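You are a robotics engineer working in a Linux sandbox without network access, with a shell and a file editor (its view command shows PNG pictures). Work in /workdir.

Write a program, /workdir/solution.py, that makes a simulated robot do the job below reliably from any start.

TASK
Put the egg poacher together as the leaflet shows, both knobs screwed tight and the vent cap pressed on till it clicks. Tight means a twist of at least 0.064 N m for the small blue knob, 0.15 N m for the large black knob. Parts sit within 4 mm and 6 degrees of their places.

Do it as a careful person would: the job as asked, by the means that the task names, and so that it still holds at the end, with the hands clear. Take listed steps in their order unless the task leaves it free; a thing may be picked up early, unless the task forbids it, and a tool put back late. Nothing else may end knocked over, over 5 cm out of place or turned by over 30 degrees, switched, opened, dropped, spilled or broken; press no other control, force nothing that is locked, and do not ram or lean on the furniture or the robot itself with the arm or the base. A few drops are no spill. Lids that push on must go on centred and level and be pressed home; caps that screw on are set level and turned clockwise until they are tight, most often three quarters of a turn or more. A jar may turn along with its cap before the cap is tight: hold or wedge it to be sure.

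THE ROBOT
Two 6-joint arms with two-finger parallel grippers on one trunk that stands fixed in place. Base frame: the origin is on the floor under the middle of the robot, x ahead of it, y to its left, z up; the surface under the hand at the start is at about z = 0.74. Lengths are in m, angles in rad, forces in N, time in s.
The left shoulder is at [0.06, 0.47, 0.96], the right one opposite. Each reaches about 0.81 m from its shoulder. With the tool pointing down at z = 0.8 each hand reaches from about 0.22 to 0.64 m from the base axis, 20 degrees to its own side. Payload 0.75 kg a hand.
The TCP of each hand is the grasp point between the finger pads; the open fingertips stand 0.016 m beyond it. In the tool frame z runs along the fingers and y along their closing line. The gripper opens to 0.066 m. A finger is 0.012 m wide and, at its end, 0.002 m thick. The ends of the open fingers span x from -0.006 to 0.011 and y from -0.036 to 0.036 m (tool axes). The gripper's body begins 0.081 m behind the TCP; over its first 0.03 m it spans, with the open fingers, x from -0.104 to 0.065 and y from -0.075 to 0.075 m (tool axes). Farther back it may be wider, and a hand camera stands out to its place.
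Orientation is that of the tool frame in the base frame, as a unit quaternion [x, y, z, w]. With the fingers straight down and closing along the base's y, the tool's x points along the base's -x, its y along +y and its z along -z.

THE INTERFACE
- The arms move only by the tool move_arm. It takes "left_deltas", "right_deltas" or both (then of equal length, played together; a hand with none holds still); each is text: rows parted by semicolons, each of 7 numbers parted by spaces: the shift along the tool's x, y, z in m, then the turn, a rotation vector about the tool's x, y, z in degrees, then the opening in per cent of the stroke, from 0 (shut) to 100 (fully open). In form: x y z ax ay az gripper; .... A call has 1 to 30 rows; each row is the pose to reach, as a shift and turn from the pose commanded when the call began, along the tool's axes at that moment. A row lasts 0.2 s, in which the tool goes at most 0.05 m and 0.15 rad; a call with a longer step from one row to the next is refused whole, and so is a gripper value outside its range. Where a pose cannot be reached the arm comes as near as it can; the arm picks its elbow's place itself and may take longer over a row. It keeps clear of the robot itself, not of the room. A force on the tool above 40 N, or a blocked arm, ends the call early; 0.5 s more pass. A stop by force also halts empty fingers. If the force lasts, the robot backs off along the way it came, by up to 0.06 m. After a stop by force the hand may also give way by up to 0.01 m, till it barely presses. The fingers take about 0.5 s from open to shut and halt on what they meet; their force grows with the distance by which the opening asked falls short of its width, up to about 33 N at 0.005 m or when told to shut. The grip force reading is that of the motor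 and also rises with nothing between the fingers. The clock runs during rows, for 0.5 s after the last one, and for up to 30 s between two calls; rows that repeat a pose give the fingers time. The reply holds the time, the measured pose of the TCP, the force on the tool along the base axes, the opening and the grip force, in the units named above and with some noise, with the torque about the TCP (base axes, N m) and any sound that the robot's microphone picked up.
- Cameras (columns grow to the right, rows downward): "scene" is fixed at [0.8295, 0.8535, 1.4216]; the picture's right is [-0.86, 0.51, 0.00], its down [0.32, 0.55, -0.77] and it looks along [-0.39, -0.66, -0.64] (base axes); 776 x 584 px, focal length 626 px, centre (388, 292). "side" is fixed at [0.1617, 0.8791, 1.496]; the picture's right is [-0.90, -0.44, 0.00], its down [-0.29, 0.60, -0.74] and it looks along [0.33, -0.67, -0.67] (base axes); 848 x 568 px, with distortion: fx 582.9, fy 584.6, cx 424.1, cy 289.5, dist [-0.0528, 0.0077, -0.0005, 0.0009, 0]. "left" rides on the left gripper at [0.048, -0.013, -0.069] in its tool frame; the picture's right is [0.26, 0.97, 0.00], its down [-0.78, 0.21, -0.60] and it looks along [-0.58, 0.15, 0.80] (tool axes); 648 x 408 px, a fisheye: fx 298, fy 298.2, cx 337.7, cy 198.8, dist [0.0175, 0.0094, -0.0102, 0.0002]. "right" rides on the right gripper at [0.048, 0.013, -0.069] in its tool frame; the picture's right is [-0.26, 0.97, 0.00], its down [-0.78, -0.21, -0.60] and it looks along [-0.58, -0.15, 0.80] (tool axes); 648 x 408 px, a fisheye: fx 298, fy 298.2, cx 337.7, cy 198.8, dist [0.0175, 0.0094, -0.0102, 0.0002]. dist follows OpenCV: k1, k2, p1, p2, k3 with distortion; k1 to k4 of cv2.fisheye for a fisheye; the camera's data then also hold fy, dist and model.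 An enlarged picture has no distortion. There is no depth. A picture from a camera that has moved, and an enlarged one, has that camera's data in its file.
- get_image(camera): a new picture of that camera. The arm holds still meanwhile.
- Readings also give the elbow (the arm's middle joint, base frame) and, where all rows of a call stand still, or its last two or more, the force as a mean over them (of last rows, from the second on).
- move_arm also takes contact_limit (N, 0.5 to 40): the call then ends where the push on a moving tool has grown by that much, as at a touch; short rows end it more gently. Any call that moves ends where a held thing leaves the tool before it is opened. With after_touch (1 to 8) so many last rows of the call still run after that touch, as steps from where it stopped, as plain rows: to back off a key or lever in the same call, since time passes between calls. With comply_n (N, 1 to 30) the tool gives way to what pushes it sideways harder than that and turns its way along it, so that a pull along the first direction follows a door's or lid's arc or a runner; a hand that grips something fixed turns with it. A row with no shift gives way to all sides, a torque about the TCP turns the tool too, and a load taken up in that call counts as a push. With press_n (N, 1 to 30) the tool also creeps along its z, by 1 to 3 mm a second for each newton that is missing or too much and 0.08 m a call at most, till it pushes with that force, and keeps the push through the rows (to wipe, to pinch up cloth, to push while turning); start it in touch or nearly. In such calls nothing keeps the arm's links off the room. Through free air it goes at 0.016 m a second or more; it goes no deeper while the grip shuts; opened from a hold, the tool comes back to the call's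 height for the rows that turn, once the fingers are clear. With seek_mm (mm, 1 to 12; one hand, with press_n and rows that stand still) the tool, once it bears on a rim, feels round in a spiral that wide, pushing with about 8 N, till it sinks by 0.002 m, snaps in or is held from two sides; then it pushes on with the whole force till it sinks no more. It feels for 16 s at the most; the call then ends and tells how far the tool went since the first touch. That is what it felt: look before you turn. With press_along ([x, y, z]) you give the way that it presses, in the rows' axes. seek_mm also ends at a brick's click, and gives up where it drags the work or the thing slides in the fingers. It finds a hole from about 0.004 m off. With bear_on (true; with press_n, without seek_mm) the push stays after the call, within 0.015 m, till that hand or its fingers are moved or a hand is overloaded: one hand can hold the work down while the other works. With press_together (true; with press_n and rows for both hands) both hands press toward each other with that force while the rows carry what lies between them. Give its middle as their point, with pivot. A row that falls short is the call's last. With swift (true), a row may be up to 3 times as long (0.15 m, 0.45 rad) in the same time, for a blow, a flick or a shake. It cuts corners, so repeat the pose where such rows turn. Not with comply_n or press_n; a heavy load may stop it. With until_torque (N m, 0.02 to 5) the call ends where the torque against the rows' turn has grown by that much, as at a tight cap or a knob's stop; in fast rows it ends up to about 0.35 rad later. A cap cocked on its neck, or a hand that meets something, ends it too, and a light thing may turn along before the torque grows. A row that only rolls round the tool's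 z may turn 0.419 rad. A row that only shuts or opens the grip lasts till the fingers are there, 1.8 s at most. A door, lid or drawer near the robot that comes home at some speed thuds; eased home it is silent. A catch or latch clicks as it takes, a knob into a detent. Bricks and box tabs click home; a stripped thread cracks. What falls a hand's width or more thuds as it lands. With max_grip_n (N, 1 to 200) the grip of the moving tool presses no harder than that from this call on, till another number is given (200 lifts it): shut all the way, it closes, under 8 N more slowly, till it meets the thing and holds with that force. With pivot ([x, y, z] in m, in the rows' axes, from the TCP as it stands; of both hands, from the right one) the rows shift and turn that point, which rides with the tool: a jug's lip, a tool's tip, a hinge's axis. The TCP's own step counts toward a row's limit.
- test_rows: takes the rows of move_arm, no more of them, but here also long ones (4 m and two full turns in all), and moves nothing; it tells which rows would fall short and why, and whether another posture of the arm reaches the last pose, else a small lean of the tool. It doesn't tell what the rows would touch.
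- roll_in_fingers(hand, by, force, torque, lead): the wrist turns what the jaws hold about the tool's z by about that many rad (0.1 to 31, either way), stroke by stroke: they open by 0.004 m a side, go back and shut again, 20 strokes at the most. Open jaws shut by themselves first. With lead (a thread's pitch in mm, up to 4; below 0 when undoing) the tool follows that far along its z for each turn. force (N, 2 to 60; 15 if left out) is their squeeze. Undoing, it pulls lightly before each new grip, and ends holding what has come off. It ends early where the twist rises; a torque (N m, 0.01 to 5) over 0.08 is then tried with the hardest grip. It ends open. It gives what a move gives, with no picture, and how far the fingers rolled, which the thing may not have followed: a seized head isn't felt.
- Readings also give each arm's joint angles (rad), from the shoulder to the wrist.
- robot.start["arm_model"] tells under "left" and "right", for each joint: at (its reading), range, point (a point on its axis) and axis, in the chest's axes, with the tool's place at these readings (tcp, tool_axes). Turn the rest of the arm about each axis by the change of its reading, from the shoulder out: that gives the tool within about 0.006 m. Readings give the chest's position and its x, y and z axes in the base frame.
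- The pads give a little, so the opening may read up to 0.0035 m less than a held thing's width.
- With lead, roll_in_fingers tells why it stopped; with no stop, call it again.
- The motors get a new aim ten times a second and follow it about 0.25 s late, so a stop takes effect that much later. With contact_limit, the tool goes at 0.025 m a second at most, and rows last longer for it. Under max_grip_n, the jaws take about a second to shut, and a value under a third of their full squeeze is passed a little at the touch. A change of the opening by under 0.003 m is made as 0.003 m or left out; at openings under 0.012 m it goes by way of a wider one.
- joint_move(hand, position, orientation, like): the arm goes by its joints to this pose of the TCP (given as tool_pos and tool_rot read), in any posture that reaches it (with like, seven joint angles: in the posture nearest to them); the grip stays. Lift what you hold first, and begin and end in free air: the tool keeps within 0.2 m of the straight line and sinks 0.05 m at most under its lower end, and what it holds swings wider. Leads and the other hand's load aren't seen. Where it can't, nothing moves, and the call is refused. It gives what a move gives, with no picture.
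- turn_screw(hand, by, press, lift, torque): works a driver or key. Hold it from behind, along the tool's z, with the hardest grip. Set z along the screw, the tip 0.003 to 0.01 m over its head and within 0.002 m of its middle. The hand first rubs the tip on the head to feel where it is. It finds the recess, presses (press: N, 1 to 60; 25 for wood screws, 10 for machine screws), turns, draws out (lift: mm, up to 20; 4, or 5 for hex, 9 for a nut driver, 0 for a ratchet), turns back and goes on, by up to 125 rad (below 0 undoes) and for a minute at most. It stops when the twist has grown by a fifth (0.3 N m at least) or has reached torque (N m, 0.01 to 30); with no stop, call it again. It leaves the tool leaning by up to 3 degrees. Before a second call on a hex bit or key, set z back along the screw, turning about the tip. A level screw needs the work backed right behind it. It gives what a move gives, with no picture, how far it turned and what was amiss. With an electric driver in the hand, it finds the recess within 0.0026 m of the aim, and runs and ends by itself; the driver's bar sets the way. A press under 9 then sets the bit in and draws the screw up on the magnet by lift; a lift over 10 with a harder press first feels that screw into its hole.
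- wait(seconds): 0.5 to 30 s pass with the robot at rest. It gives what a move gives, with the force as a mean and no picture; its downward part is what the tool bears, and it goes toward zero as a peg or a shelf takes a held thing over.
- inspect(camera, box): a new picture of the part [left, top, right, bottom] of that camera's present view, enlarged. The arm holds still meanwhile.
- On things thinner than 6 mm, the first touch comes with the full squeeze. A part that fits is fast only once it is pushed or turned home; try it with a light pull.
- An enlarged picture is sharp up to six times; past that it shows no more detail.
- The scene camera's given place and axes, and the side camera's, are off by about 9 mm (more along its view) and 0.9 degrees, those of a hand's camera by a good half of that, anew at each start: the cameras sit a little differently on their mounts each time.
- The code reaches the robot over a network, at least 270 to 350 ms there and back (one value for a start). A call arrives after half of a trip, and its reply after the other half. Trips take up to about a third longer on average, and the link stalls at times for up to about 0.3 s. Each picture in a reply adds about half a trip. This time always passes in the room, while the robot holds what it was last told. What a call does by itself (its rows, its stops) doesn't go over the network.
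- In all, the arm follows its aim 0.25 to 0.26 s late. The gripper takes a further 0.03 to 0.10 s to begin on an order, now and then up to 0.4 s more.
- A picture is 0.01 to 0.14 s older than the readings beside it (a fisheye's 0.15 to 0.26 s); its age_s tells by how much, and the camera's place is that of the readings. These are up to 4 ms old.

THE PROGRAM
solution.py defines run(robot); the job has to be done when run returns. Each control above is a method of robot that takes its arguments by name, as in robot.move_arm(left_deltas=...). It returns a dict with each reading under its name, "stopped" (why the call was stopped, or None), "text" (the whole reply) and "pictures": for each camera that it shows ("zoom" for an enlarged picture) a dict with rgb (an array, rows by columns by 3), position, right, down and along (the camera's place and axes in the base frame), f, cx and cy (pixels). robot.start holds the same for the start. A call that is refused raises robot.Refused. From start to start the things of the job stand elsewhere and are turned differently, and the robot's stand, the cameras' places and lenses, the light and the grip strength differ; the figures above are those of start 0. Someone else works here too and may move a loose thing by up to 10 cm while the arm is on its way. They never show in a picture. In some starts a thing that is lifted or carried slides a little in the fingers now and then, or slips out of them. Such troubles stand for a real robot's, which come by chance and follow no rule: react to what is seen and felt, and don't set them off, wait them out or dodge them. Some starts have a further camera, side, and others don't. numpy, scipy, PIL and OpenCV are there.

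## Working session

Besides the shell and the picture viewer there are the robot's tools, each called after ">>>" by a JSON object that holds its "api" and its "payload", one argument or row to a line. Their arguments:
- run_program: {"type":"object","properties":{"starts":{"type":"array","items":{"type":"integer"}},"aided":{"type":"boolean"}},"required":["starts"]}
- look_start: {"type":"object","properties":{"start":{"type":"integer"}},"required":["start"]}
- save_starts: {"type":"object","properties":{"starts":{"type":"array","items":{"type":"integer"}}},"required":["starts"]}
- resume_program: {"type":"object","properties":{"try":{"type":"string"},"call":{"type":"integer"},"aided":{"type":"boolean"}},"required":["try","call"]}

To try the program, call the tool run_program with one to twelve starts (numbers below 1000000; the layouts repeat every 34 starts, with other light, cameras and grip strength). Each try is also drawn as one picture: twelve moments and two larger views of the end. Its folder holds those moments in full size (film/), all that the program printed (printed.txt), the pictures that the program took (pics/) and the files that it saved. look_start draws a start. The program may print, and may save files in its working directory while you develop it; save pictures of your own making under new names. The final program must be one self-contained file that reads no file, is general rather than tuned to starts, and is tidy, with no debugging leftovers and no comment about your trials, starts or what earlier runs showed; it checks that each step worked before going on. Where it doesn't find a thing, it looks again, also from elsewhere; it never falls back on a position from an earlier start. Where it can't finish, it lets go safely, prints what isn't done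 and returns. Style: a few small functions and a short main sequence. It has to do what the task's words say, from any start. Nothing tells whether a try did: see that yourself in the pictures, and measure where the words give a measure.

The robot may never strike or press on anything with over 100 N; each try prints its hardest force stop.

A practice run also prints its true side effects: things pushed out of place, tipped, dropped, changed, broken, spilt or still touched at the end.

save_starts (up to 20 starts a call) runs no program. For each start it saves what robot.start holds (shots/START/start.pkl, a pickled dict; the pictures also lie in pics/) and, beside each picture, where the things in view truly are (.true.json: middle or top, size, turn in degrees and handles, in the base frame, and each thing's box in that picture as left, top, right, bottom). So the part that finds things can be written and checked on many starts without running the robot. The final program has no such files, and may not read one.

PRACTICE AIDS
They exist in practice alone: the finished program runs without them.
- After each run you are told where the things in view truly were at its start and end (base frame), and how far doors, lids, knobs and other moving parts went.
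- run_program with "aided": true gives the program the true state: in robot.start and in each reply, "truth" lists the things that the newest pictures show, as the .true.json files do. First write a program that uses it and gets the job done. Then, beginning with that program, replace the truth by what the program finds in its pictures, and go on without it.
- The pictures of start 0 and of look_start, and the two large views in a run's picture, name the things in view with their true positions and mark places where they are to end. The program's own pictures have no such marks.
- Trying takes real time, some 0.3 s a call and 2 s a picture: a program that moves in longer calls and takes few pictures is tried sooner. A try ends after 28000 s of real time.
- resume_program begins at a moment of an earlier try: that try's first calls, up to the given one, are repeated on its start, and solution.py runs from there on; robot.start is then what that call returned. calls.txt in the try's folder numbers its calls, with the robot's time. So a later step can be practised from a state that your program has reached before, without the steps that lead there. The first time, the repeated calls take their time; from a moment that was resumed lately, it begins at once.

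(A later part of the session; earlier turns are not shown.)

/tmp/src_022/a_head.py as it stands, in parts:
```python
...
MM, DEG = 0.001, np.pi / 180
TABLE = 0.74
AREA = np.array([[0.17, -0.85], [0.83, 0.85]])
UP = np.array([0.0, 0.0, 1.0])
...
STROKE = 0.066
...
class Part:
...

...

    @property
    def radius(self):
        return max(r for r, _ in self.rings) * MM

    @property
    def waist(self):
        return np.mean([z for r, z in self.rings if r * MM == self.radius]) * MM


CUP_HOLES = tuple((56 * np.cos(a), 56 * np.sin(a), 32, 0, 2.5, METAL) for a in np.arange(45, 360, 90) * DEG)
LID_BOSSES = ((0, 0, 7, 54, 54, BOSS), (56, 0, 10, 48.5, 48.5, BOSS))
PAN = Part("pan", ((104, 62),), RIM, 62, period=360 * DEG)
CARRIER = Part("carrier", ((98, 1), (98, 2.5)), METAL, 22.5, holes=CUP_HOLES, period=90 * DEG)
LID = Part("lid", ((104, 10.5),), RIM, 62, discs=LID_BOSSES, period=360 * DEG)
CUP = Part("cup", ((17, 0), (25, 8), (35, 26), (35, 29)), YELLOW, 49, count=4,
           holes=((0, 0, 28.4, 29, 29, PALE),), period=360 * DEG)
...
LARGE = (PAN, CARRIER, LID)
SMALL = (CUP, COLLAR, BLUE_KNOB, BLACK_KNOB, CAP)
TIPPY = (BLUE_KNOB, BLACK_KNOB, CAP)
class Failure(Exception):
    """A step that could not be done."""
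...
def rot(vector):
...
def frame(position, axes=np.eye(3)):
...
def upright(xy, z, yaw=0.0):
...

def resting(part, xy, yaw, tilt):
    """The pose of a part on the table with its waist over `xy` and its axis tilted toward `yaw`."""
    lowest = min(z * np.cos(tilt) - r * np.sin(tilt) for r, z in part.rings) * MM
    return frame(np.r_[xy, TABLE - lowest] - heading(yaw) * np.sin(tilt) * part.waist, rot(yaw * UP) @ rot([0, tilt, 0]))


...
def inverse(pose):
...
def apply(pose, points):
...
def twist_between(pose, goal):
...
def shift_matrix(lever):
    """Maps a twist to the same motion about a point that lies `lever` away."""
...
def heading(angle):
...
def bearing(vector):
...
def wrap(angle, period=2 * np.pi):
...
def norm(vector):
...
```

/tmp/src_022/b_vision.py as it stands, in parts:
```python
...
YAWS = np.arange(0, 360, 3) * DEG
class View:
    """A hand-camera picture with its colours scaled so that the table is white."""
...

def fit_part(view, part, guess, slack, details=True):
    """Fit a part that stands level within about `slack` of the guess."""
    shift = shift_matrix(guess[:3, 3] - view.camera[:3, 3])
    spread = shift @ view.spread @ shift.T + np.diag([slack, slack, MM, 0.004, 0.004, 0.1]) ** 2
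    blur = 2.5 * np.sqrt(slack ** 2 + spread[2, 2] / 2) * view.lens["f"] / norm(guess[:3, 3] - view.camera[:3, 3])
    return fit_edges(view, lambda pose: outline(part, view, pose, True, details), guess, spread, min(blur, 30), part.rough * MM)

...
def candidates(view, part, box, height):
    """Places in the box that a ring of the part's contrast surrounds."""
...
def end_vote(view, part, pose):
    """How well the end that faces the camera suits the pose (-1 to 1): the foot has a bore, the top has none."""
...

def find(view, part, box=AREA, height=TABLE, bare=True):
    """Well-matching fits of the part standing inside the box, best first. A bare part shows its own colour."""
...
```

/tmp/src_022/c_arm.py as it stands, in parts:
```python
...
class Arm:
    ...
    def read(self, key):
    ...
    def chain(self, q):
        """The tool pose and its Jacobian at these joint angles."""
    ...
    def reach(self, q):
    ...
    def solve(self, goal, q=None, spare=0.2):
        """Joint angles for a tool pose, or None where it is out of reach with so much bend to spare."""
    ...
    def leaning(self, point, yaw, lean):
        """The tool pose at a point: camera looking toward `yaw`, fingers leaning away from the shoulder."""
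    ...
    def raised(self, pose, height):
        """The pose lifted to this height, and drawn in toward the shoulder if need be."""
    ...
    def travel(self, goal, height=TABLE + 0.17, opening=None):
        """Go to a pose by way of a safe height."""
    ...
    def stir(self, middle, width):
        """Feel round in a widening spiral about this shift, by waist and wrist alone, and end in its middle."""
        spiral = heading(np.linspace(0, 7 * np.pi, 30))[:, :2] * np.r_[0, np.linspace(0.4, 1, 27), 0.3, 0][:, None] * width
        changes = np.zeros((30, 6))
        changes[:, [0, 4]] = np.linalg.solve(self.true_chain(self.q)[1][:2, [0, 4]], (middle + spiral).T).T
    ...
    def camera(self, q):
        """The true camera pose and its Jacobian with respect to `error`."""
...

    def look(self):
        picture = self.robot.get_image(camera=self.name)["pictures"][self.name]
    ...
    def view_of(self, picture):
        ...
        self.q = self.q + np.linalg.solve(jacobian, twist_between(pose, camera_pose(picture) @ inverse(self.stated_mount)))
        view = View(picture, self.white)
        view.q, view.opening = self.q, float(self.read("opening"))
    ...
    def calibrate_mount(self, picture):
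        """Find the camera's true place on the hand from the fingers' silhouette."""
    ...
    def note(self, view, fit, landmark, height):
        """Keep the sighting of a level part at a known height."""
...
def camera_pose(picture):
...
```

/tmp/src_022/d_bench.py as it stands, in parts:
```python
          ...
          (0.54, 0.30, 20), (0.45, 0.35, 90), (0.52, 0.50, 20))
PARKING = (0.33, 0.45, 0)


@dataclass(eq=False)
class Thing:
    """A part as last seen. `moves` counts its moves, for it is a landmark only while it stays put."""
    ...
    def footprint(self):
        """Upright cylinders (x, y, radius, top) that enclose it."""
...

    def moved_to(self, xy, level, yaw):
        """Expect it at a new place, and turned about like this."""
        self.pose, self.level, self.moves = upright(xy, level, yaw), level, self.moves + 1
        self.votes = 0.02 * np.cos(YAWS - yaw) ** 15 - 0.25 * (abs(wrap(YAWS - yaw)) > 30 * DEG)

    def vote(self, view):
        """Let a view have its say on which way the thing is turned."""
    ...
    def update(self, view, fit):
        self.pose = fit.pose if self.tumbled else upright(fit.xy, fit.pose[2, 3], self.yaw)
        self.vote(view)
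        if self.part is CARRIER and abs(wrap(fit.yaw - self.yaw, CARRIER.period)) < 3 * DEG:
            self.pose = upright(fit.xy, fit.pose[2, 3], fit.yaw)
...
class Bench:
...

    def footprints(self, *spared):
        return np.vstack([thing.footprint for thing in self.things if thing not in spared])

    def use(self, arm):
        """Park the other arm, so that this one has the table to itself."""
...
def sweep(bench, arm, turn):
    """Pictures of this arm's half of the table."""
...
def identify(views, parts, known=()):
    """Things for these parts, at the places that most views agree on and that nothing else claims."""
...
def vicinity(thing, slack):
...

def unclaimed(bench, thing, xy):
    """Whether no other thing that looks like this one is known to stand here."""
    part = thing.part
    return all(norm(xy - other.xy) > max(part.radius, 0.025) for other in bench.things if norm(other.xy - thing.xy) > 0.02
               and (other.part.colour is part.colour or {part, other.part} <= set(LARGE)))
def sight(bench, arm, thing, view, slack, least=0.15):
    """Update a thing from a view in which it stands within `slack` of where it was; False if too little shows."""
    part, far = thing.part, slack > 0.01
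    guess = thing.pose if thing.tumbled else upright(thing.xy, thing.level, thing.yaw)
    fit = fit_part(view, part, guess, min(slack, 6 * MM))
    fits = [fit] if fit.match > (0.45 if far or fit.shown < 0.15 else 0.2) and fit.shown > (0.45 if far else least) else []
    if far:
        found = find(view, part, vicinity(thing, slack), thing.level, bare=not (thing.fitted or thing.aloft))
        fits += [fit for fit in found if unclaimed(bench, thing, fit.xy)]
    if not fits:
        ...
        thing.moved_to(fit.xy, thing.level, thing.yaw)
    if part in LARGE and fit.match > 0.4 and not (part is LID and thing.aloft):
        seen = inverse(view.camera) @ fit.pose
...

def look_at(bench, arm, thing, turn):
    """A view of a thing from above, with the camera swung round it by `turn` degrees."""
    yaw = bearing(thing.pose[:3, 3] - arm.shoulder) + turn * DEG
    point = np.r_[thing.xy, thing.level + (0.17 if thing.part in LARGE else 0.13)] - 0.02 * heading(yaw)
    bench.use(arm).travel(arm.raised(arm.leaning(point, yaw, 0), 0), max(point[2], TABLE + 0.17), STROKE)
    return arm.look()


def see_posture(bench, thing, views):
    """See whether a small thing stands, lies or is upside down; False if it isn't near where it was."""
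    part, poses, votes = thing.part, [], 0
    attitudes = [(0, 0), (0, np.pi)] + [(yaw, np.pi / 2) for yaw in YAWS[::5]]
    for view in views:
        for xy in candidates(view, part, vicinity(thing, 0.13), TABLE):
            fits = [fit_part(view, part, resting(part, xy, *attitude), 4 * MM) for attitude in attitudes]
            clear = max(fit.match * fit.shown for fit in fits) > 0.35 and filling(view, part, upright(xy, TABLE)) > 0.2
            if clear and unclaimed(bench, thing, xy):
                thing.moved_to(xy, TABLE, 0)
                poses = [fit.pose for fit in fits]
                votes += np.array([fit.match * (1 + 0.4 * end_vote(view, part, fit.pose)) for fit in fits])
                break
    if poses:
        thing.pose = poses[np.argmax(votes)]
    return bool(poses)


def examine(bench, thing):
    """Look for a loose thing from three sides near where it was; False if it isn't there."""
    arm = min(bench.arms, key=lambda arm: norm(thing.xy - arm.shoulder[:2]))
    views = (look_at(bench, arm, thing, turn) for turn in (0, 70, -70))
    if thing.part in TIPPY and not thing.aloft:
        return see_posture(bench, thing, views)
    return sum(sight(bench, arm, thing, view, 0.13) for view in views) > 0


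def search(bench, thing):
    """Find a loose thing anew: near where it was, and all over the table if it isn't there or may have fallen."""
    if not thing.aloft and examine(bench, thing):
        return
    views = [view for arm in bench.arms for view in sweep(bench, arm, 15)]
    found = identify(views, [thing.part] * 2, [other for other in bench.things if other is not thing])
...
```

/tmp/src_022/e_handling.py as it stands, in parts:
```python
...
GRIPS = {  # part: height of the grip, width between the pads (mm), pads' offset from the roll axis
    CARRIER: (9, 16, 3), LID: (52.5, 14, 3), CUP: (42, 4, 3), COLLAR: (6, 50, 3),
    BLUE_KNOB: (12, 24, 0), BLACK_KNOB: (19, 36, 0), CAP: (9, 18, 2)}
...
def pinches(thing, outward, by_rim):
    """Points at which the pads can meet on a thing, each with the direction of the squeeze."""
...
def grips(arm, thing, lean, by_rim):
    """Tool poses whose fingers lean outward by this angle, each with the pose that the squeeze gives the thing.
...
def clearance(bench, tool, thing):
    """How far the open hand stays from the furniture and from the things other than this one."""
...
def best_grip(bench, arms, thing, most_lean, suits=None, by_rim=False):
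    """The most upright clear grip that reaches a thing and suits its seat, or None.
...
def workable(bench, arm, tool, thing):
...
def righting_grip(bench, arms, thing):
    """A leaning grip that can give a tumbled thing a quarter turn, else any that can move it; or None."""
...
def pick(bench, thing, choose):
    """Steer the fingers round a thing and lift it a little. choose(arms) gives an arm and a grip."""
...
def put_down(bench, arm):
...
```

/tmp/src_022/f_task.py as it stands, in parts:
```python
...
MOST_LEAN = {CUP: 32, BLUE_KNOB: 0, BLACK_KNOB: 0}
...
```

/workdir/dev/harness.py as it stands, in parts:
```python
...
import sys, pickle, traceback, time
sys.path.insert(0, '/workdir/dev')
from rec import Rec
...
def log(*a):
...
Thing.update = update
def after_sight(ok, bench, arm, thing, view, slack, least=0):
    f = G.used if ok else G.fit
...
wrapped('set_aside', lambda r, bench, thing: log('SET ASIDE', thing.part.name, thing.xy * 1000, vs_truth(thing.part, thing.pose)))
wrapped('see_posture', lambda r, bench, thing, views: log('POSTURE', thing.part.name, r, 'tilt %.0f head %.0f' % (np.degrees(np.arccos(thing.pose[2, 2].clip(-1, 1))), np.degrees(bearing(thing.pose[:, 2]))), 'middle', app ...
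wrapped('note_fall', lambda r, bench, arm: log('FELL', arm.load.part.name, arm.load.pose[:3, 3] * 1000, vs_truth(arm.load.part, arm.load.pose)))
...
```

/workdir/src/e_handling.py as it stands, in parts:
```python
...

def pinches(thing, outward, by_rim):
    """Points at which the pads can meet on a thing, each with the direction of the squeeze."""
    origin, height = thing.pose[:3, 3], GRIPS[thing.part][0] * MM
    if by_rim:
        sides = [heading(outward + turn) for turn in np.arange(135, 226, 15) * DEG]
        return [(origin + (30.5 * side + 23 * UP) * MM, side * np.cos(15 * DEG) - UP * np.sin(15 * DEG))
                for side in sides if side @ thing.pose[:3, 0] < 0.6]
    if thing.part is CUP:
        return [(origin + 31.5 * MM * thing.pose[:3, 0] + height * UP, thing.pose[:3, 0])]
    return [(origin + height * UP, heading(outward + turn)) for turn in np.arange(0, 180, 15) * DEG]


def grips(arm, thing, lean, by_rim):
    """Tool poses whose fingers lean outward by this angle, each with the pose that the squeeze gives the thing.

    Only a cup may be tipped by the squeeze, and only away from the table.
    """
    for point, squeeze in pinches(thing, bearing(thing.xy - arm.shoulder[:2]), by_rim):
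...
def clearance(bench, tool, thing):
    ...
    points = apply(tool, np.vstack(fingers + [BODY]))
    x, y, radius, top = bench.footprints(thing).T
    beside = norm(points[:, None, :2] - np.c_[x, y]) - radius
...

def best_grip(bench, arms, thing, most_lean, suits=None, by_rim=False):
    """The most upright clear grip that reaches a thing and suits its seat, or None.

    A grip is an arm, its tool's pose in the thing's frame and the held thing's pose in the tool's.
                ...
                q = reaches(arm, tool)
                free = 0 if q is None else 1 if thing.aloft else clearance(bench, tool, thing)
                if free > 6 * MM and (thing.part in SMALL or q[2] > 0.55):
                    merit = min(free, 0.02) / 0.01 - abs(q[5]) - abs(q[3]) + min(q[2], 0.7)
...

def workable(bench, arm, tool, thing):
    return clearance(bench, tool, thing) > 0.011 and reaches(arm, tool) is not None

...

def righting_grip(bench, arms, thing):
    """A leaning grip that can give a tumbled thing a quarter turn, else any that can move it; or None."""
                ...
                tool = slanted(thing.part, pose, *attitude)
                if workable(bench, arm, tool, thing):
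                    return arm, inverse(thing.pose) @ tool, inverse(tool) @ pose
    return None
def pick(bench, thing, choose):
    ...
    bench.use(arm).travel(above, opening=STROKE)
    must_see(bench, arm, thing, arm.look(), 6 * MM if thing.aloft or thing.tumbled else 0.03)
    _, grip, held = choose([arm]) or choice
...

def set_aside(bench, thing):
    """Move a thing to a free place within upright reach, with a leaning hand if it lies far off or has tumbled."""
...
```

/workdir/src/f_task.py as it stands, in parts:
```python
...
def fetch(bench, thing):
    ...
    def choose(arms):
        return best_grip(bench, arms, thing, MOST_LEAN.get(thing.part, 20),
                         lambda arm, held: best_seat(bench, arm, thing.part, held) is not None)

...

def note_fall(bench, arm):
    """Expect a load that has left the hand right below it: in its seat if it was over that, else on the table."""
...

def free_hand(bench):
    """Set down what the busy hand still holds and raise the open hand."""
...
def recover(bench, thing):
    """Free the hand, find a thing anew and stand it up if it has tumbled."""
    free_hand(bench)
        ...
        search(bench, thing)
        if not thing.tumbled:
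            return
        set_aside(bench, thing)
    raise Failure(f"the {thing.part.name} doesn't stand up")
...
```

View /tmp/o.png

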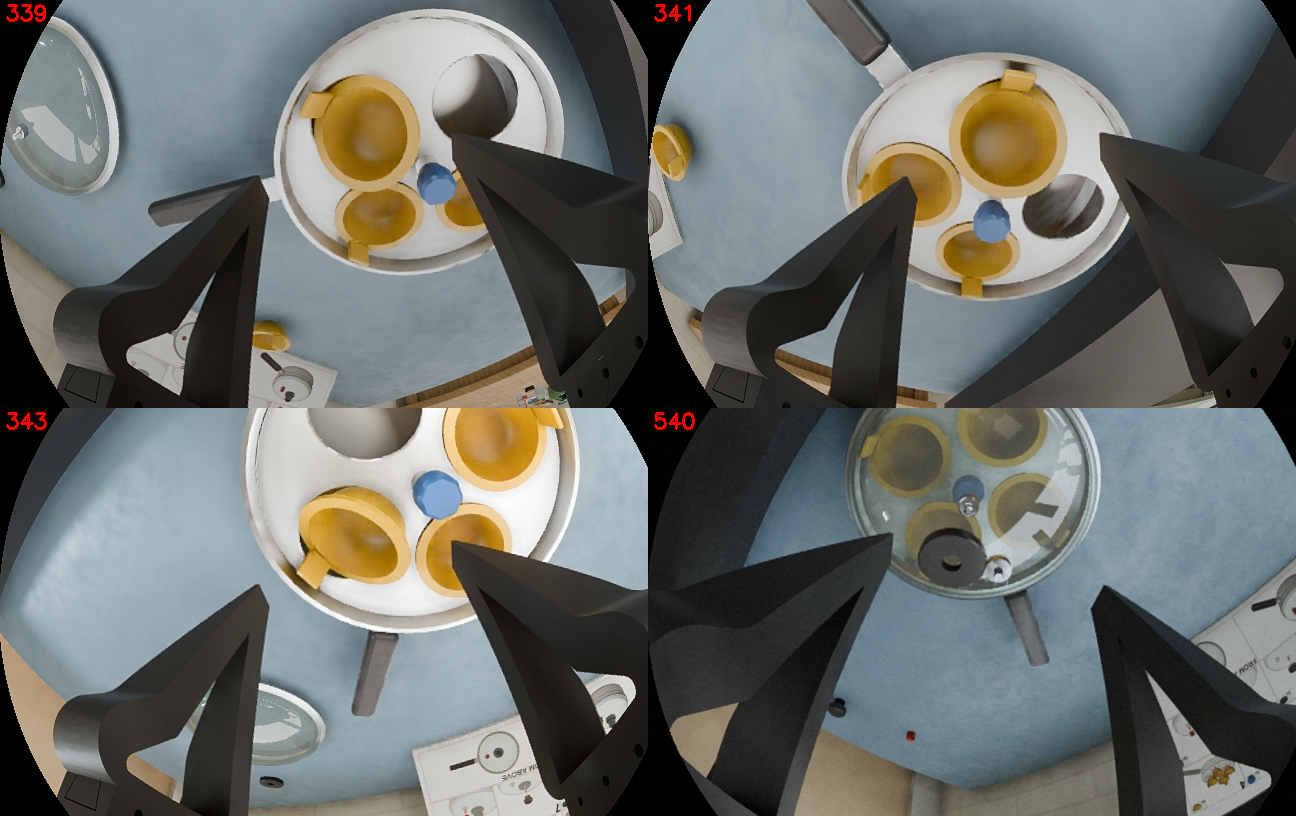

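```bash
cd /workdir; cat > /tmp/e1.py <<'EOF'
import sys; sys.path.insert(0,'/workdir/dev')
from ed import *
# 1: retake
between('src/c_arm.py','    def look(self):','        view = View(picture, self.white)','''    def drift(self, picture):
        """How far the tool had gone on from its last reading when a picture was taken."""
        return twist_between(self.chain(self.q)[0], camera_pose(picture) @ inverse(self.stated_mount))

    def look(self):
        """A view from the hand camera, taken again if the arm was still coming to rest."""
        for _ in range(3):
            picture = self.robot.get_image(camera=self.name)["pictures"][self.name]
            if norm(self.drift(picture) * np.repeat([1, 0.25], 3)) < 1.5 * MM:
                break
            self.take_in(self.robot.wait(seconds=0.5))
        if self.mount_match < 0.7 and not self.load:
            self.calibrate_mount(picture)
        return self.view_of(picture)

    def view_of(self, picture):
        self.q = self.q + np.linalg.solve(self.chain(self.q)[1], self.drift(picture))
''')
# 2: hard prior
sub('src/d_bench.py','''        self.votes = 0.02 * np.cos(YAWS - yaw) ** 15 - 0.25 * (abs(wrap(YAWS - yaw)) > 30 * DEG)
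''','''        firmness = 5 if self.fitted or self.part is PAN else 0.25
        self.votes = 0.02 * np.cos(YAWS - yaw) ** 15 - firmness * (abs(wrap(YAWS - yaw)) > 30 * DEG)
''')
# 3: stir
sub('src/c_arm.py','''        """Feel round in a widening spiral about this shift, by waist and wrist alone, and end in its middle."""
        spiral = heading(np.linspace(0, 7 * np.pi, 30))[:, :2] * np.r_[0, np.linspace(0.4, 1, 27), 0.3, 0][:, None] * width
''','''        """Feel round this shift in widening loops, by waist and wrist alone; they go both ways, so that nothing rolls along."""
        angles = np.interp(range(30), (1, 7, 21, 28), (0, 5.3, -6, 0))
        spiral = heading(angles)[:, :2] * np.r_[0, np.linspace(0.4, 1, 27), 0.3, 0][:, None] * width
''')
# 5: general locate
sub('src/a_head.py','''def resting(part, xy, yaw, tilt):
    """The pose of a part on the table with its waist over `xy` and its axis tilted toward `yaw`."""
    lowest = min(z * np.cos(tilt) - r * np.sin(tilt) for r, z in part.rings) * MM
    return frame(np.r_[xy, TABLE - lowest] - heading(yaw) * np.sin(tilt) * part.waist, rot(yaw * UP) @ rot([0, tilt, 0]))
''','''def tilted(yaw, tilt):
    return rot(yaw * UP) @ rot([0, tilt, 0])


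def resting(part, xy, yaw, tilt, level=TABLE):
    """The pose of a part that rests at a level with its waist over `xy` and its axis tilted toward `yaw`."""
    return frame(np.r_[xy, level - part.lowest(tilt)] - heading(yaw) * np.sin(tilt) * part.waist, tilted(yaw, tilt))
''')
sub('src/a_head.py','''        return np.mean([z for r, z in self.rings if r * MM == self.radius]) * MM
''','''        return np.mean([z for r, z in self.rings if r * MM == self.radius]) * MM

    def lowest(self, tilt):
        """The height of its lowest point over its origin when it is tilted by this angle."""
        return min(z * np.cos(tilt) - r * np.sin(tilt) for r, z in ((0, 0), *self.rings)) * MM
''')
sub('src/b_vision.py','''def fit_part(view, part, guess, slack, details=True):
    """Fit a part that stands level within about `slack` of the guess."""
    shift = shift_matrix(guess[:3, 3] - view.camera[:3, 3])
    spread = shift @ view.spread @ shift.T + np.diag([slack, slack, MM, 0.004, 0.004, 0.1]) ** 2
''','''def fit_part(view, part, guess, slack, details=True, doubt=0):
    """Fit a part that lies within about `slack` of the guess, as high and as tilted but for a covariance of doubt."""
    shift = shift_matrix(guess[:3, 3] - view.camera[:3, 3])
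    spread = shift @ view.spread @ shift.T + np.diag([slack, slack, MM, 0.004, 0.004, 0.1]) ** 2 + doubt
''')
sub('src/b_vision.py','''def find(view, part, box=AREA''','''def fit_views(views, part, pose, doubt):
    """Fit a part to several views in turn; returns its pose and how well that suits them."""
    merits, slack = [], 5 * MM
    for view in views:
        fit = fit_part(view, part, pose, slack, part is CUP, doubt)
        pose, doubt, slack = fit.pose, fit.spread, MM / 2
        merits.append(fit.match * (1 + 0.4 * end_vote(view, part, pose) * (part in TIPPY)) * min(1, 2 * fit.shown))
    return pose, np.mean(merits)


def find(view, part, box=AREA''')
sub('src/d_bench.py','''    @property
    def tumbled(self):
        return self.pose[2, 2] < 0.7
''','''    @property
    def askew(self):
        return self.pose[2, 2] < 0.999

    @property
    def tumbled(self):
        return self.part in TIPPY and self.pose[2, 2] < 0.7
''')
sub('src/d_bench.py','''    def moved_to(self, xy, level, yaw):''','''    @property
    def relief(self):
        """Cylinders for only what stands out of it, between which the fingers may reach."""
        tops = [[*apply(self.pose, np.array([x, y, 0]) * MM)[:2], r * MM, self.level + z * MM] for x, y, r, z in RELIEF.get(self.part, ())]
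        return np.vstack([*tops, self.footprint[bool(tops):]])

    def moved_to(self, xy, level, yaw):''')
sub('src/d_bench.py','''PARKING = (0.33, 0.45, 0)
''','''PARKING = (0.33, 0.45, 0)
RELIEF = {  # x, y, radius, top (mm)
    PAN: [(102 * np.cos(yaw), 102 * np.sin(yaw), 4, 62) for yaw in YAWS], CARRIER: [(0, 0, 8, 22.5)],
    CUP: [(0, 0, 35, 29), (31.5, 0, 9, 49)], LID: [(0, 0, 60, 34), (0, 0, 7, 62), (56, 0, 10, 56.5)]}
''')
sub('src/d_bench.py','''        self.pose = fit.pose if self.tumbled else upright(fit.xy, fit.pose[2, 3], self.yaw)
        self.vote(view)
''','''        if self.askew:
            self.pose = fit.pose
            return
        self.pose = upright(fit.xy, fit.pose[2, 3], self.yaw)
        self.vote(view)
''')
sub('src/d_bench.py','''    def footprints(self, *spared):
        return np.vstack([thing.footprint for thing in self.things if thing not in spared])
''','''    def footprints(self, spared, fine=False):
        return np.vstack([thing.relief if fine else thing.footprint for thing in self.things if thing is not spared])
''')
sub('src/d_bench.py','''def unclaimed(bench, thing, xy):
    """Whether no other thing that looks like this one is known to stand here."""
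    part = thing.part
    return all(norm(xy - other.xy) > max(part.radius, 0.025) for other in bench.things''','''def unclaimed(bench, thing, xy, within=0.025):
    """Whether no other thing that looks like this one is known to stand here."""
    part = thing.part
    return all(norm(xy - other.xy) > within for other in bench.things''')
sub('src/d_bench.py','if unclaimed(bench, thing, fit.xy)]','if unclaimed(bench, thing, fit.xy, max(part.radius, 0.025))]')
sub('src/d_bench.py','''    guess = thing.pose if thing.tumbled else upright(thing.xy, thing.level, thing.yaw)
    fit = fit_part(view, part, guess, min(slack, 6 * MM))
''','''    guess = thing.pose if thing.askew else upright(thing.xy, thing.level, thing.yaw)
    fit = fit_part(view, part, guess, min(slack, 6 * MM), part is CUP or not thing.askew)
''')
sub('src/d_bench.py','fit.match > 0.4 and not (part is LID and thing.aloft):','fit.match > 0.4 and not (thing.askew or (part is LID and thing.aloft)):')
between('src/d_bench.py','def look_at(',None,'''def look_at(bench, arm, thing, turn):
    """A view of a thing from above, with the camera swung round it by `turn` degrees."""
    yaw, others = bearing(thing.pose[:3, 3] - arm.shoulder) + turn * DEG, bench.footprints(thing)
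    highest = others[norm(others[:, :2] - thing.xy) < others[:, 2] + 0.08, 3].max(initial=TABLE)
    height = max(thing.level + (0.17 if thing.part in LARGE else 0.13), highest + 0.08)
    pose = arm.leaning(np.r_[thing.xy, height] - 0.02 * heading(yaw), yaw, 0)
    bench.use(arm).travel(arm.raised(pose, 0), max(height, TABLE + 0.17), STROKE)
    return arm.look()


def postures(bench, thing, views):
    """Poses in which a thing might rest, on the table or on others, where two views agree on something like it."""
    part = thing.part
    tilts, around = ([90], YAWS[::5]) if part in TIPPY else ([20, 40] if part is CUP else [15], YAWS[::15])
    attitudes = [(0, 0)] + [(0, np.pi)] * (part in TIPPY) + [(yaw, tilt * DEG) for tilt in tilts for yaw in around]
    for level in TABLE + np.array([0, 15, 40, 65, 90, 115]) * MM:
        doubt = np.diag([0, 0, 0.01, 0.15, 0.15, 0]) ** 2 * (level > TABLE)
        found = np.vstack([candidates(view, part, vicinity(thing, 0.13), level) for view in views])
        for index, xy in enumerate(found):
            near = norm(found - xy) < 0.012
            if near.sum() > 1 and near.argmax() == index and unclaimed(bench, thing, xy):
                for attitude in attitudes[:None if part in TIPPY or level > TABLE else 1]:
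                    yield resting(part, found[near].mean(0), *attitude, level), doubt


def locate(bench, thing, views):
    """Find how a thing rests near where it was; False if it isn't there."""
    part, best, found = thing.part, 0.3, None
    for guess, doubt in postures(bench, thing, views):
        pose, merit = fit_views(views, part, guess, doubt)
        merit *= 0.85 if doubt.any() else 1
        if merit > best and unclaimed(bench, thing, pose[:2, 3]):
            best, found = merit, pose
    if found is None:
        return False
    tilt = np.arccos(np.clip(found[2, 2], -1, 1))
    level = found[2, 3] + part.lowest(tilt)
    thing.moved_to(found[:2, 3], level if level > TABLE + 0.01 else TABLE, thing.yaw)
    thing.votes = 0.0
    if tilt > 7 * DEG:
        thing.pose = frame(found[:3, 3], tilted(bearing(found[:, 2]), tilt))
    return True


def examine(bench, thing):
    """Look for a loose thing from three sides near where it was; False if it isn't there."""
    arm = min(bench.arms, key=lambda arm: norm(thing.xy - arm.shoulder[:2]))
    plain = thing.part in LARGE and not 0.025 < norm(thing.xy - bench[PAN].xy) < 0.2
    thing.moved_to(thing.xy, thing.level, thing.yaw)
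    views, seen = [], 0
    for turn in (0, 70, -70):
        views.append(look_at(bench, arm, thing, turn))
        seen += (plain or thing.part in SMALL) and sight(bench, arm, thing, views[-1], 0.13)
    if plain or not locate(bench, thing, views):
        return seen > (0 if plain else 2)
    for view in views:
        sight(bench, arm, thing, view, 3 * MM)
    return True


def search(bench, thing):
    """Find a loose thing anew: near where it was, else all over the table, else on the pan."""
    if examine(bench, thing):
        return
    views = [view for arm in bench.arms for view in sweep(bench, arm, 15)]
    found = identify(views, [thing.part] * 2, [other for other in bench.things if other is not thing])
    for place in [(guess.xy, guess.level, guess.yaw) for guess in (*found, thing)] + [(bench[PAN].xy, thing.level, 0)] * (thing.part in SMALL):
        thing.moved_to(*place)
        if examine(bench, thing):
            return
    raise Failure(f"the {thing.part.name} is nowhere in sight")


''')
between('src/e_handling.py','def pinches(','def grips(','''def pinches(thing, outward, by_rim):
    """Points at which the pads can meet on a thing, each with the direction of the squeeze.

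    A cup's rim is taken on its near side, or on its high side if the cup is askew.
    """
    height, start = GRIPS[thing.part][0] * UP, 0 if thing.askew else outward - thing.yaw
    if by_rim:
        sides = heading(start + np.arange(135, 226, 15) * DEG)
        local = [(30.5 * side + 23 * UP, side * np.cos(15 * DEG) - UP * np.sin(15 * DEG)) for side in sides if side[0] < 0.6]
    elif thing.part is CUP:
        local = [(31.5 * heading(0) + height, heading(0))] * (not thing.askew)
    else:
        local = [(height, side) for side in heading(start + np.arange(0, 180, 15) * DEG)]
    return [(apply(thing.pose, point * MM), thing.pose[:3, :3] @ squeeze) for point, squeeze in local]


''')
sub('src/e_handling.py','x, y, radius, top = bench.footprints(thing).T','x, y, radius, top = bench.footprints(thing, fine=thing.aloft).T')
sub('src/e_handling.py','''def best_grip(bench, arms, thing, most_lean, suits=None, by_rim=False):
    """The most upright clear grip that reaches a thing and suits its seat, or None.
''','''def best_grip(bench, arms, thing, most_lean, margin, suits=None, by_rim=False):
    """The most upright grip, clear by this margin, that reaches a thing and suits its seat; or None.
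''')
sub('src/e_handling.py','''                free = 0 if q is None else 1 if thing.aloft else clearance(bench, tool, thing)
                if free > 6 * MM and (''','''                free = -1 if q is None else clearance(bench, tool, thing)
                if free > margin and (''')
sub('src/e_handling.py','''def workable(bench, arm, tool, thing):
    return clearance(bench, tool, thing) > 0.011 and''','''def workable(bench, arm, tool, thing, margin=6 * MM):
    return clearance(bench, tool, thing) > margin + 5 * MM and''')
sub('src/e_handling.py','def righting_grip(bench, arms, thing):','def righting_grip(bench, arms, thing, margin):')
sub('src/e_handling.py','''                if workable(bench, arm, tool, thing):
                    return arm, inverse''','''                if workable(bench, arm, tool, thing, margin):
                    return arm, inverse''')
sub('src/e_handling.py','6 * MM if thing.aloft or thing.tumbled else 0.03','6 * MM if thing.aloft or thing.askew else 0.03')
between('src/e_handling.py','def set_aside(',None,'''def any_grip(bench, arms, thing):
    """A grip that can move a thing: with a leaning hand if it lies far off, with little room if it lies hemmed in."""
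    for margin in np.array([6, 1, -4, -12]) * MM:
        if thing.tumbled:
            choice = righting_grip(bench, arms, thing, margin)
        else:
            choice = (best_grip(bench, arms, thing, 32, margin)
                      or (thing.part is CUP and best_grip(bench, arms, thing, 56, margin, by_rim=True))
                      or best_grip(bench, arms, thing, 56, margin))
        if choice:
            return choice
    return None


def set_aside(bench, thing):
    """Move a thing to a free place on the table within upright reach."""
    put_down(bench, pick(bench, thing, lambda arms: any_grip(bench, arms, thing)))


''')
sub('src/f_task.py','''        return best_grip(bench, arms, thing, MOST_LEAN.get(thing.part, 20),
''','''        return best_grip(bench, arms, thing, MOST_LEAN.get(thing.part, 20), -0.02 if thing.aloft else 6 * MM,
''')
between('src/f_task.py','def note_fall(','def free_hand(','''def over_seat(bench, part, xy):
    ready = any(thing.part is SEATS[part][0] for thing in bench.stack)
    return ready and any(norm(seat[:2, 3] - xy) < 0.025 for seat in seats(bench, part))


def note_fall(bench, arm):
    """Expect a load that has left the hand right below it: in its seat if it was over that, else on the table."""
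    thing, pose = arm.load, arm.tool @ arm.held
    base, _, height, _ = SEATS[thing.part]
    level = bench[base].level + height * MM if over_seat(bench, thing.part, pose[:2, 3]) else TABLE
    thing.moved_to(pose[:2, 3], level, bearing(pose[:, 0]))


''')
sub('src/f_task.py','''    """Free the hand, find a thing anew and stand it up if it has tumbled."""''','''    """Free the hand, find a thing anew, and stand it on the table if it lies askew or astray on other things."""''')
sub('src/f_task.py','''        if not thing.tumbled:
            return
''','''        if not thing.askew and (not thing.aloft or over_seat(bench, thing.part, thing.xy)):
            return
''')
s=open('/workdir/dev/harness.py').read()
s=s.replace("wrapped('see_posture', lambda r, bench, thing, views: log('POSTURE', thing.part.name, r,","wrapped('locate', lambda r, bench, thing, views: log('POSTURE', thing.part.name, r, 'level %.0f' % ((thing.level - TABLE) * 1000),")
s=s.replace("def after_sight(","_examine = examine\ndef examine(bench, thing):\n    G.robot.note(examine=bench.things.index(thing), things=[(t.part.name, t.pose.copy(), t.level, t.fitted) for t in bench.things]); return _examine(bench, thing)\ndef after_sight(")
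open('/workdir/dev/harness.py','w').write(s)
EOF
python3 /tmp/e1.py && bash dev/build.sh && grep -n "footprints(" src/*.py; cat dev/rec.py dev/mock.py dev/mockall.sh; grep -c "POSTURE" runs/02*/log.txt | grep -v ":0"; grep -n "slack 130" runs/02*/log.txt | wc -l
```

```text
src/d_bench.py:110:    def footprints(self, spared, fine=False):
src/d_bench.py:271:    yaw, others = bearing(thing.pose[:3, 3] - arm.shoulder) + turn * DEG, bench.footprints(thing)
src/e_handling.py:52:    x, y, radius, top = bench.footprints(thing, fine=thing.aloft).T
src/e_handling.py:182:    tops = [cylinder[3] for cylinder in bench.footprints(arm.load) if gap(way, cylinder[None]) < 0.02]
src/e_handling.py:222:    others = np.vstack([bench.footprints(thing), bench.reserved])
"""Recording wrapper for practice runs."""
import pickle, time, numpy as np
class Rec:
    def __init__(s, robot):
        s._r=robot; s.start=robot.start; s.Refused=robot.Refused; s.log=[('start',{},s._strip(robot.start))]; s.n=0
    def _strip(s,r):
        r=dict(r)
        if r.get('pictures'): r['pictures']={k:{a:b for a,b in v.items() if a!='rgb'} for k,v in r['pictures'].items()}
        return r
    def __getattr__(s,name):
        f=getattr(s._r,name)
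        def g(**kw):
            t=time.time(); r=f(**kw); s.n+=1
            rr=s._strip(r); rr['real']=time.time()-t; rr['n']=s.n
            s.log.append((name,kw,rr)); return r
        return g
    def note(s,**kw): s.log.append(('note',kw,{}))
    def save(s): pickle.dump(s.log,open('log.pkl','wb'))
"""Kinematic dry run of the planning on all layouts: python3 dev/mock.py [starts]"""
import sys,time,traceback; sys.path.insert(0,'/workdir/dev')
import core; from tv import *; import plot
N={v:k for k,v in P.items()}
class W: pass
def setup(i,jitter=0):
    b=Bench(Fake(i%34)); rng=np.random.default_rng(i); W.rows=0; W.calls=0; W.looks=0; W.log=[]; W.b=b; W.minclear=(1,'')
    b.things=[Thing(P[n],upright(c,TABLE,y)) for n,c,y in layout(i) if n in P]
    for part in LARGE+SMALL:
        if not any(t.part is part for t in b.things): b.things.append(Thing(part,upright((.3,-.6+.06*SMALL.index(part)),TABLE)))
    for k in range(jitter):
        t=b.things[rng.integers(len(b.things))]
        for _ in range(50):
            old=t.pose; t.pose=upright(t.xy+heading(rng.uniform(0,7))[:2]*rng.uniform(.03,.1),TABLE,t.yaw)
            if gap(t.footprint,b.footprints(t))>.005 and t.xy[0]-t.part.radius>.2 and t.xy[0]+t.part.radius<(.72 if t.xy[1]>-.1 else .8) and min(norm(t.xy-a.shoulder[:2]) for a in b.arms)<max(.68,min(norm(old[:2,3]-a.shoulder[:2]) for a in b.arms)): break
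            t.pose=old
    g=np.stack(np.meshgrid(*(np.arange(*s,.01) for s in AREA.T),indexing='ij'),-1).reshape(-1,2); ys=np.vstack([t.footprint for t in b.things])
    b.places=g; b.room=np.minimum.reduce([g[:,0]-.195,.72-g[:,0]+.08*(g[:,1]<-.15),(ys[:,1]+ys[:,2]).max()+.03-g[:,1],g[:,1]-(ys[:,1]-ys[:,2]).min()+.05])
    for a in b.arms: a.reading={'stopped':None,'text':'',a.name+'_opening':STROKE}; a.q=a.command=a.solve(overlook(a,*PARKING)); a.turned=0
    return b
def send(self,commands,opening=None,**o):
    assert len(commands)<=30; W.rows+=len(commands); W.calls+=1; self.asked=self.asked if opening is None else opening
    P_=[self.chain(c)[0] for c in [self.command]+list(commands)]
    for a,b in zip(P_,P_[1:]):
        t=twist_between(a,b); assert norm(t[:3])<.15 and norm(t[3:])<.45,t
        if self.load and self.load.part not in TWISTS and (norm(t[:3])>.048 or norm(t[3:])>.145): W.log.append('SWIFT%.3f/%.2f'%(norm(t[:3]),norm(t[3:])))
    for c in commands:
        T=self.chain(c)[0]
        if self.load and (o.get('swift') or 0): W.log.append('SWIFT')
        if self.load and self.asked==0 and self.load.part is not PAN:
            pose=T@self.held
            for t in W.b.things:
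                if t is not self.load and not t.fitted:
                    for x,y,r,top in t.footprint:
                        d=max(norm(pose[:2,3]-[x,y])-r-self.load.part.radius,pose[2,3]-top)
                        if d<W.minclear[0]: W.minclear=(d,f'{self.load.part.name} vs {t.part.name}')
    self.q=self.command=commands[-1].copy(); self.sag=np.zeros(6)
    self.reading={'stopped':None,'text':'click',self.name+'_opening':max(self.asked,GRIPS[self.load.part][1]*MM if self.load else 0)}
    if self.asked==0 and not self.load and W.b.things[-1].part is VENT: self.heard='snap'
    if 'until_torque' in o:
        self.turned+=1
        if self.turned%10 in(9,0): self.reading['stopped']='torque'
Arm.holding=lambda s,q:q; Arm.play=lambda s,q:np.zeros(6); Arm.send=send; Arm.bear=lambda s,n:s.send([s.command]*2); Thing.vote=lambda *a:None; core.close_on=lambda a,p:a.grip(0); core.on_stud=lambda *a:True
class V:
    def hide_part(s,*a): pass
def look(s): W.looks+=1; return V()
Arm.look=look; 
def _sight(b,a,t,v,slack,least=0):
    if not t.fitted and slack>.004:
        v=View.__new__(View); v.lens=a.robot.start['pictures'][a.name]; v.camera=a.camera(a.q)[0]
        u=v.pixels(apply(t.pose,t.part.radius*heading(YAWS)+t.part.waist*UP)); s=((u[:,1]>4)&(u[:,1]<404)&(u[:,0]>4)&(u[:,0]<644)).mean()
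        if s<(.9 if t.part in SMALL else .55): W.log.append('EDGE:%s%.2f/%d'%(N[t.part],s,slack*1000))
    return True
core.sight=_sight; core.measure_load=lambda a,v:v
_pd=core.put_down
def pd(b,a):
    t=a.load; o=t.xy; lean=np.degrees(np.arccos(-a.tool[2,2])); _pd(b,a); W.log.append('%s:%s(%d)%dcm'%(a.name[0],'rim' if t.part is CUP and a.held[2,3]<.045 else N[t.part],lean,100*norm(t.xy-o)))
core.put_down=pd
_of=core.offer
def of(b,a):
    l0=np.degrees(np.arccos(min(1,-a.tool[2,2]))); s=_of(b,a); lean=np.degrees(np.arccos(min(1,-a.tool[2,2])))
    if max(l0,lean)>4 or (a.name=='right')!=(a.load.part in(LID,COLLAR,BLACK_KNOB,CAP)): W.log.append('>%s:%s(%d/%d)'%(a.name[0],N[a.load.part],l0,lean))
    return s
core.offer=of
def pr(*a):
    tb=traceback.extract_tb(sys.exc_info()[2]); W.log.append('['+a[0][17:]+' @'+'>'.join(f.name for f in tb[1:])+']')
core.print=pr
if __name__=='__main__':
    ims=[]
    for i in map(int,sys.argv[1:]) if sys.argv[1:] else range(34):
        b=setup(i,0 if i<34 else 3); t0=time.time(); im=plot.base(str(i))
        for t in b.things: plot.draw(im,N[t.part],t.xy,t.yaw,1)
        try:
            persist(b,b[PAN],bring_pan)
            for t in b.things: plot.draw(im,N[t.part],t.xy,t.yaw)
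            W.log.append('|')
            for t in in_order(b,SEATS): persist(b,t,assemble)
        except Failure as e: W.log.append('FAIL '+str(e))
        except Exception as e: pr(' '*17+repr(e)[:80])
        print(i,' '.join(W.log),'| %ds %d looks cpu %.0f clear %.0f %s'%(W.rows*.2+W.calls*.85,W.looks,time.time()-t0,W.minclear[0]*1000,W.minclear[1]),flush=True); ims.append(im)
    cv2.imwrite('/tmp/lay.png',plot.grid(ims,5))
cd /workdir; export OMP_NUM_THREADS=1; a=${1:-0}
timeout 400 python3 dev/mock.py $(seq $((a+17)) $((a+33))) > /tmp/m2.txt 2>&1 &
timeout 400 python3 dev/mock.py $(seq $a $((a+16))) > /tmp/m1.txt 2>&1; wait; cat /tmp/m1.txt /tmp/m2.txt | sed 's/>l:cup(1) //g; s/ looks//' | cut -c1-${2:-300}
runs/021_start140/log.txt:7
runs/021_start142/log.txt:15
runs/021_start150/log.txt:1
runs/021_start155/log.txt:15
runs/021_start169/log.txt:16
runs/022_start170/log.txt:7
runs/022_start174/log.txt:1
runs/022_start180/log.txt:1
runs/022_start186/log.txt:7
320
```

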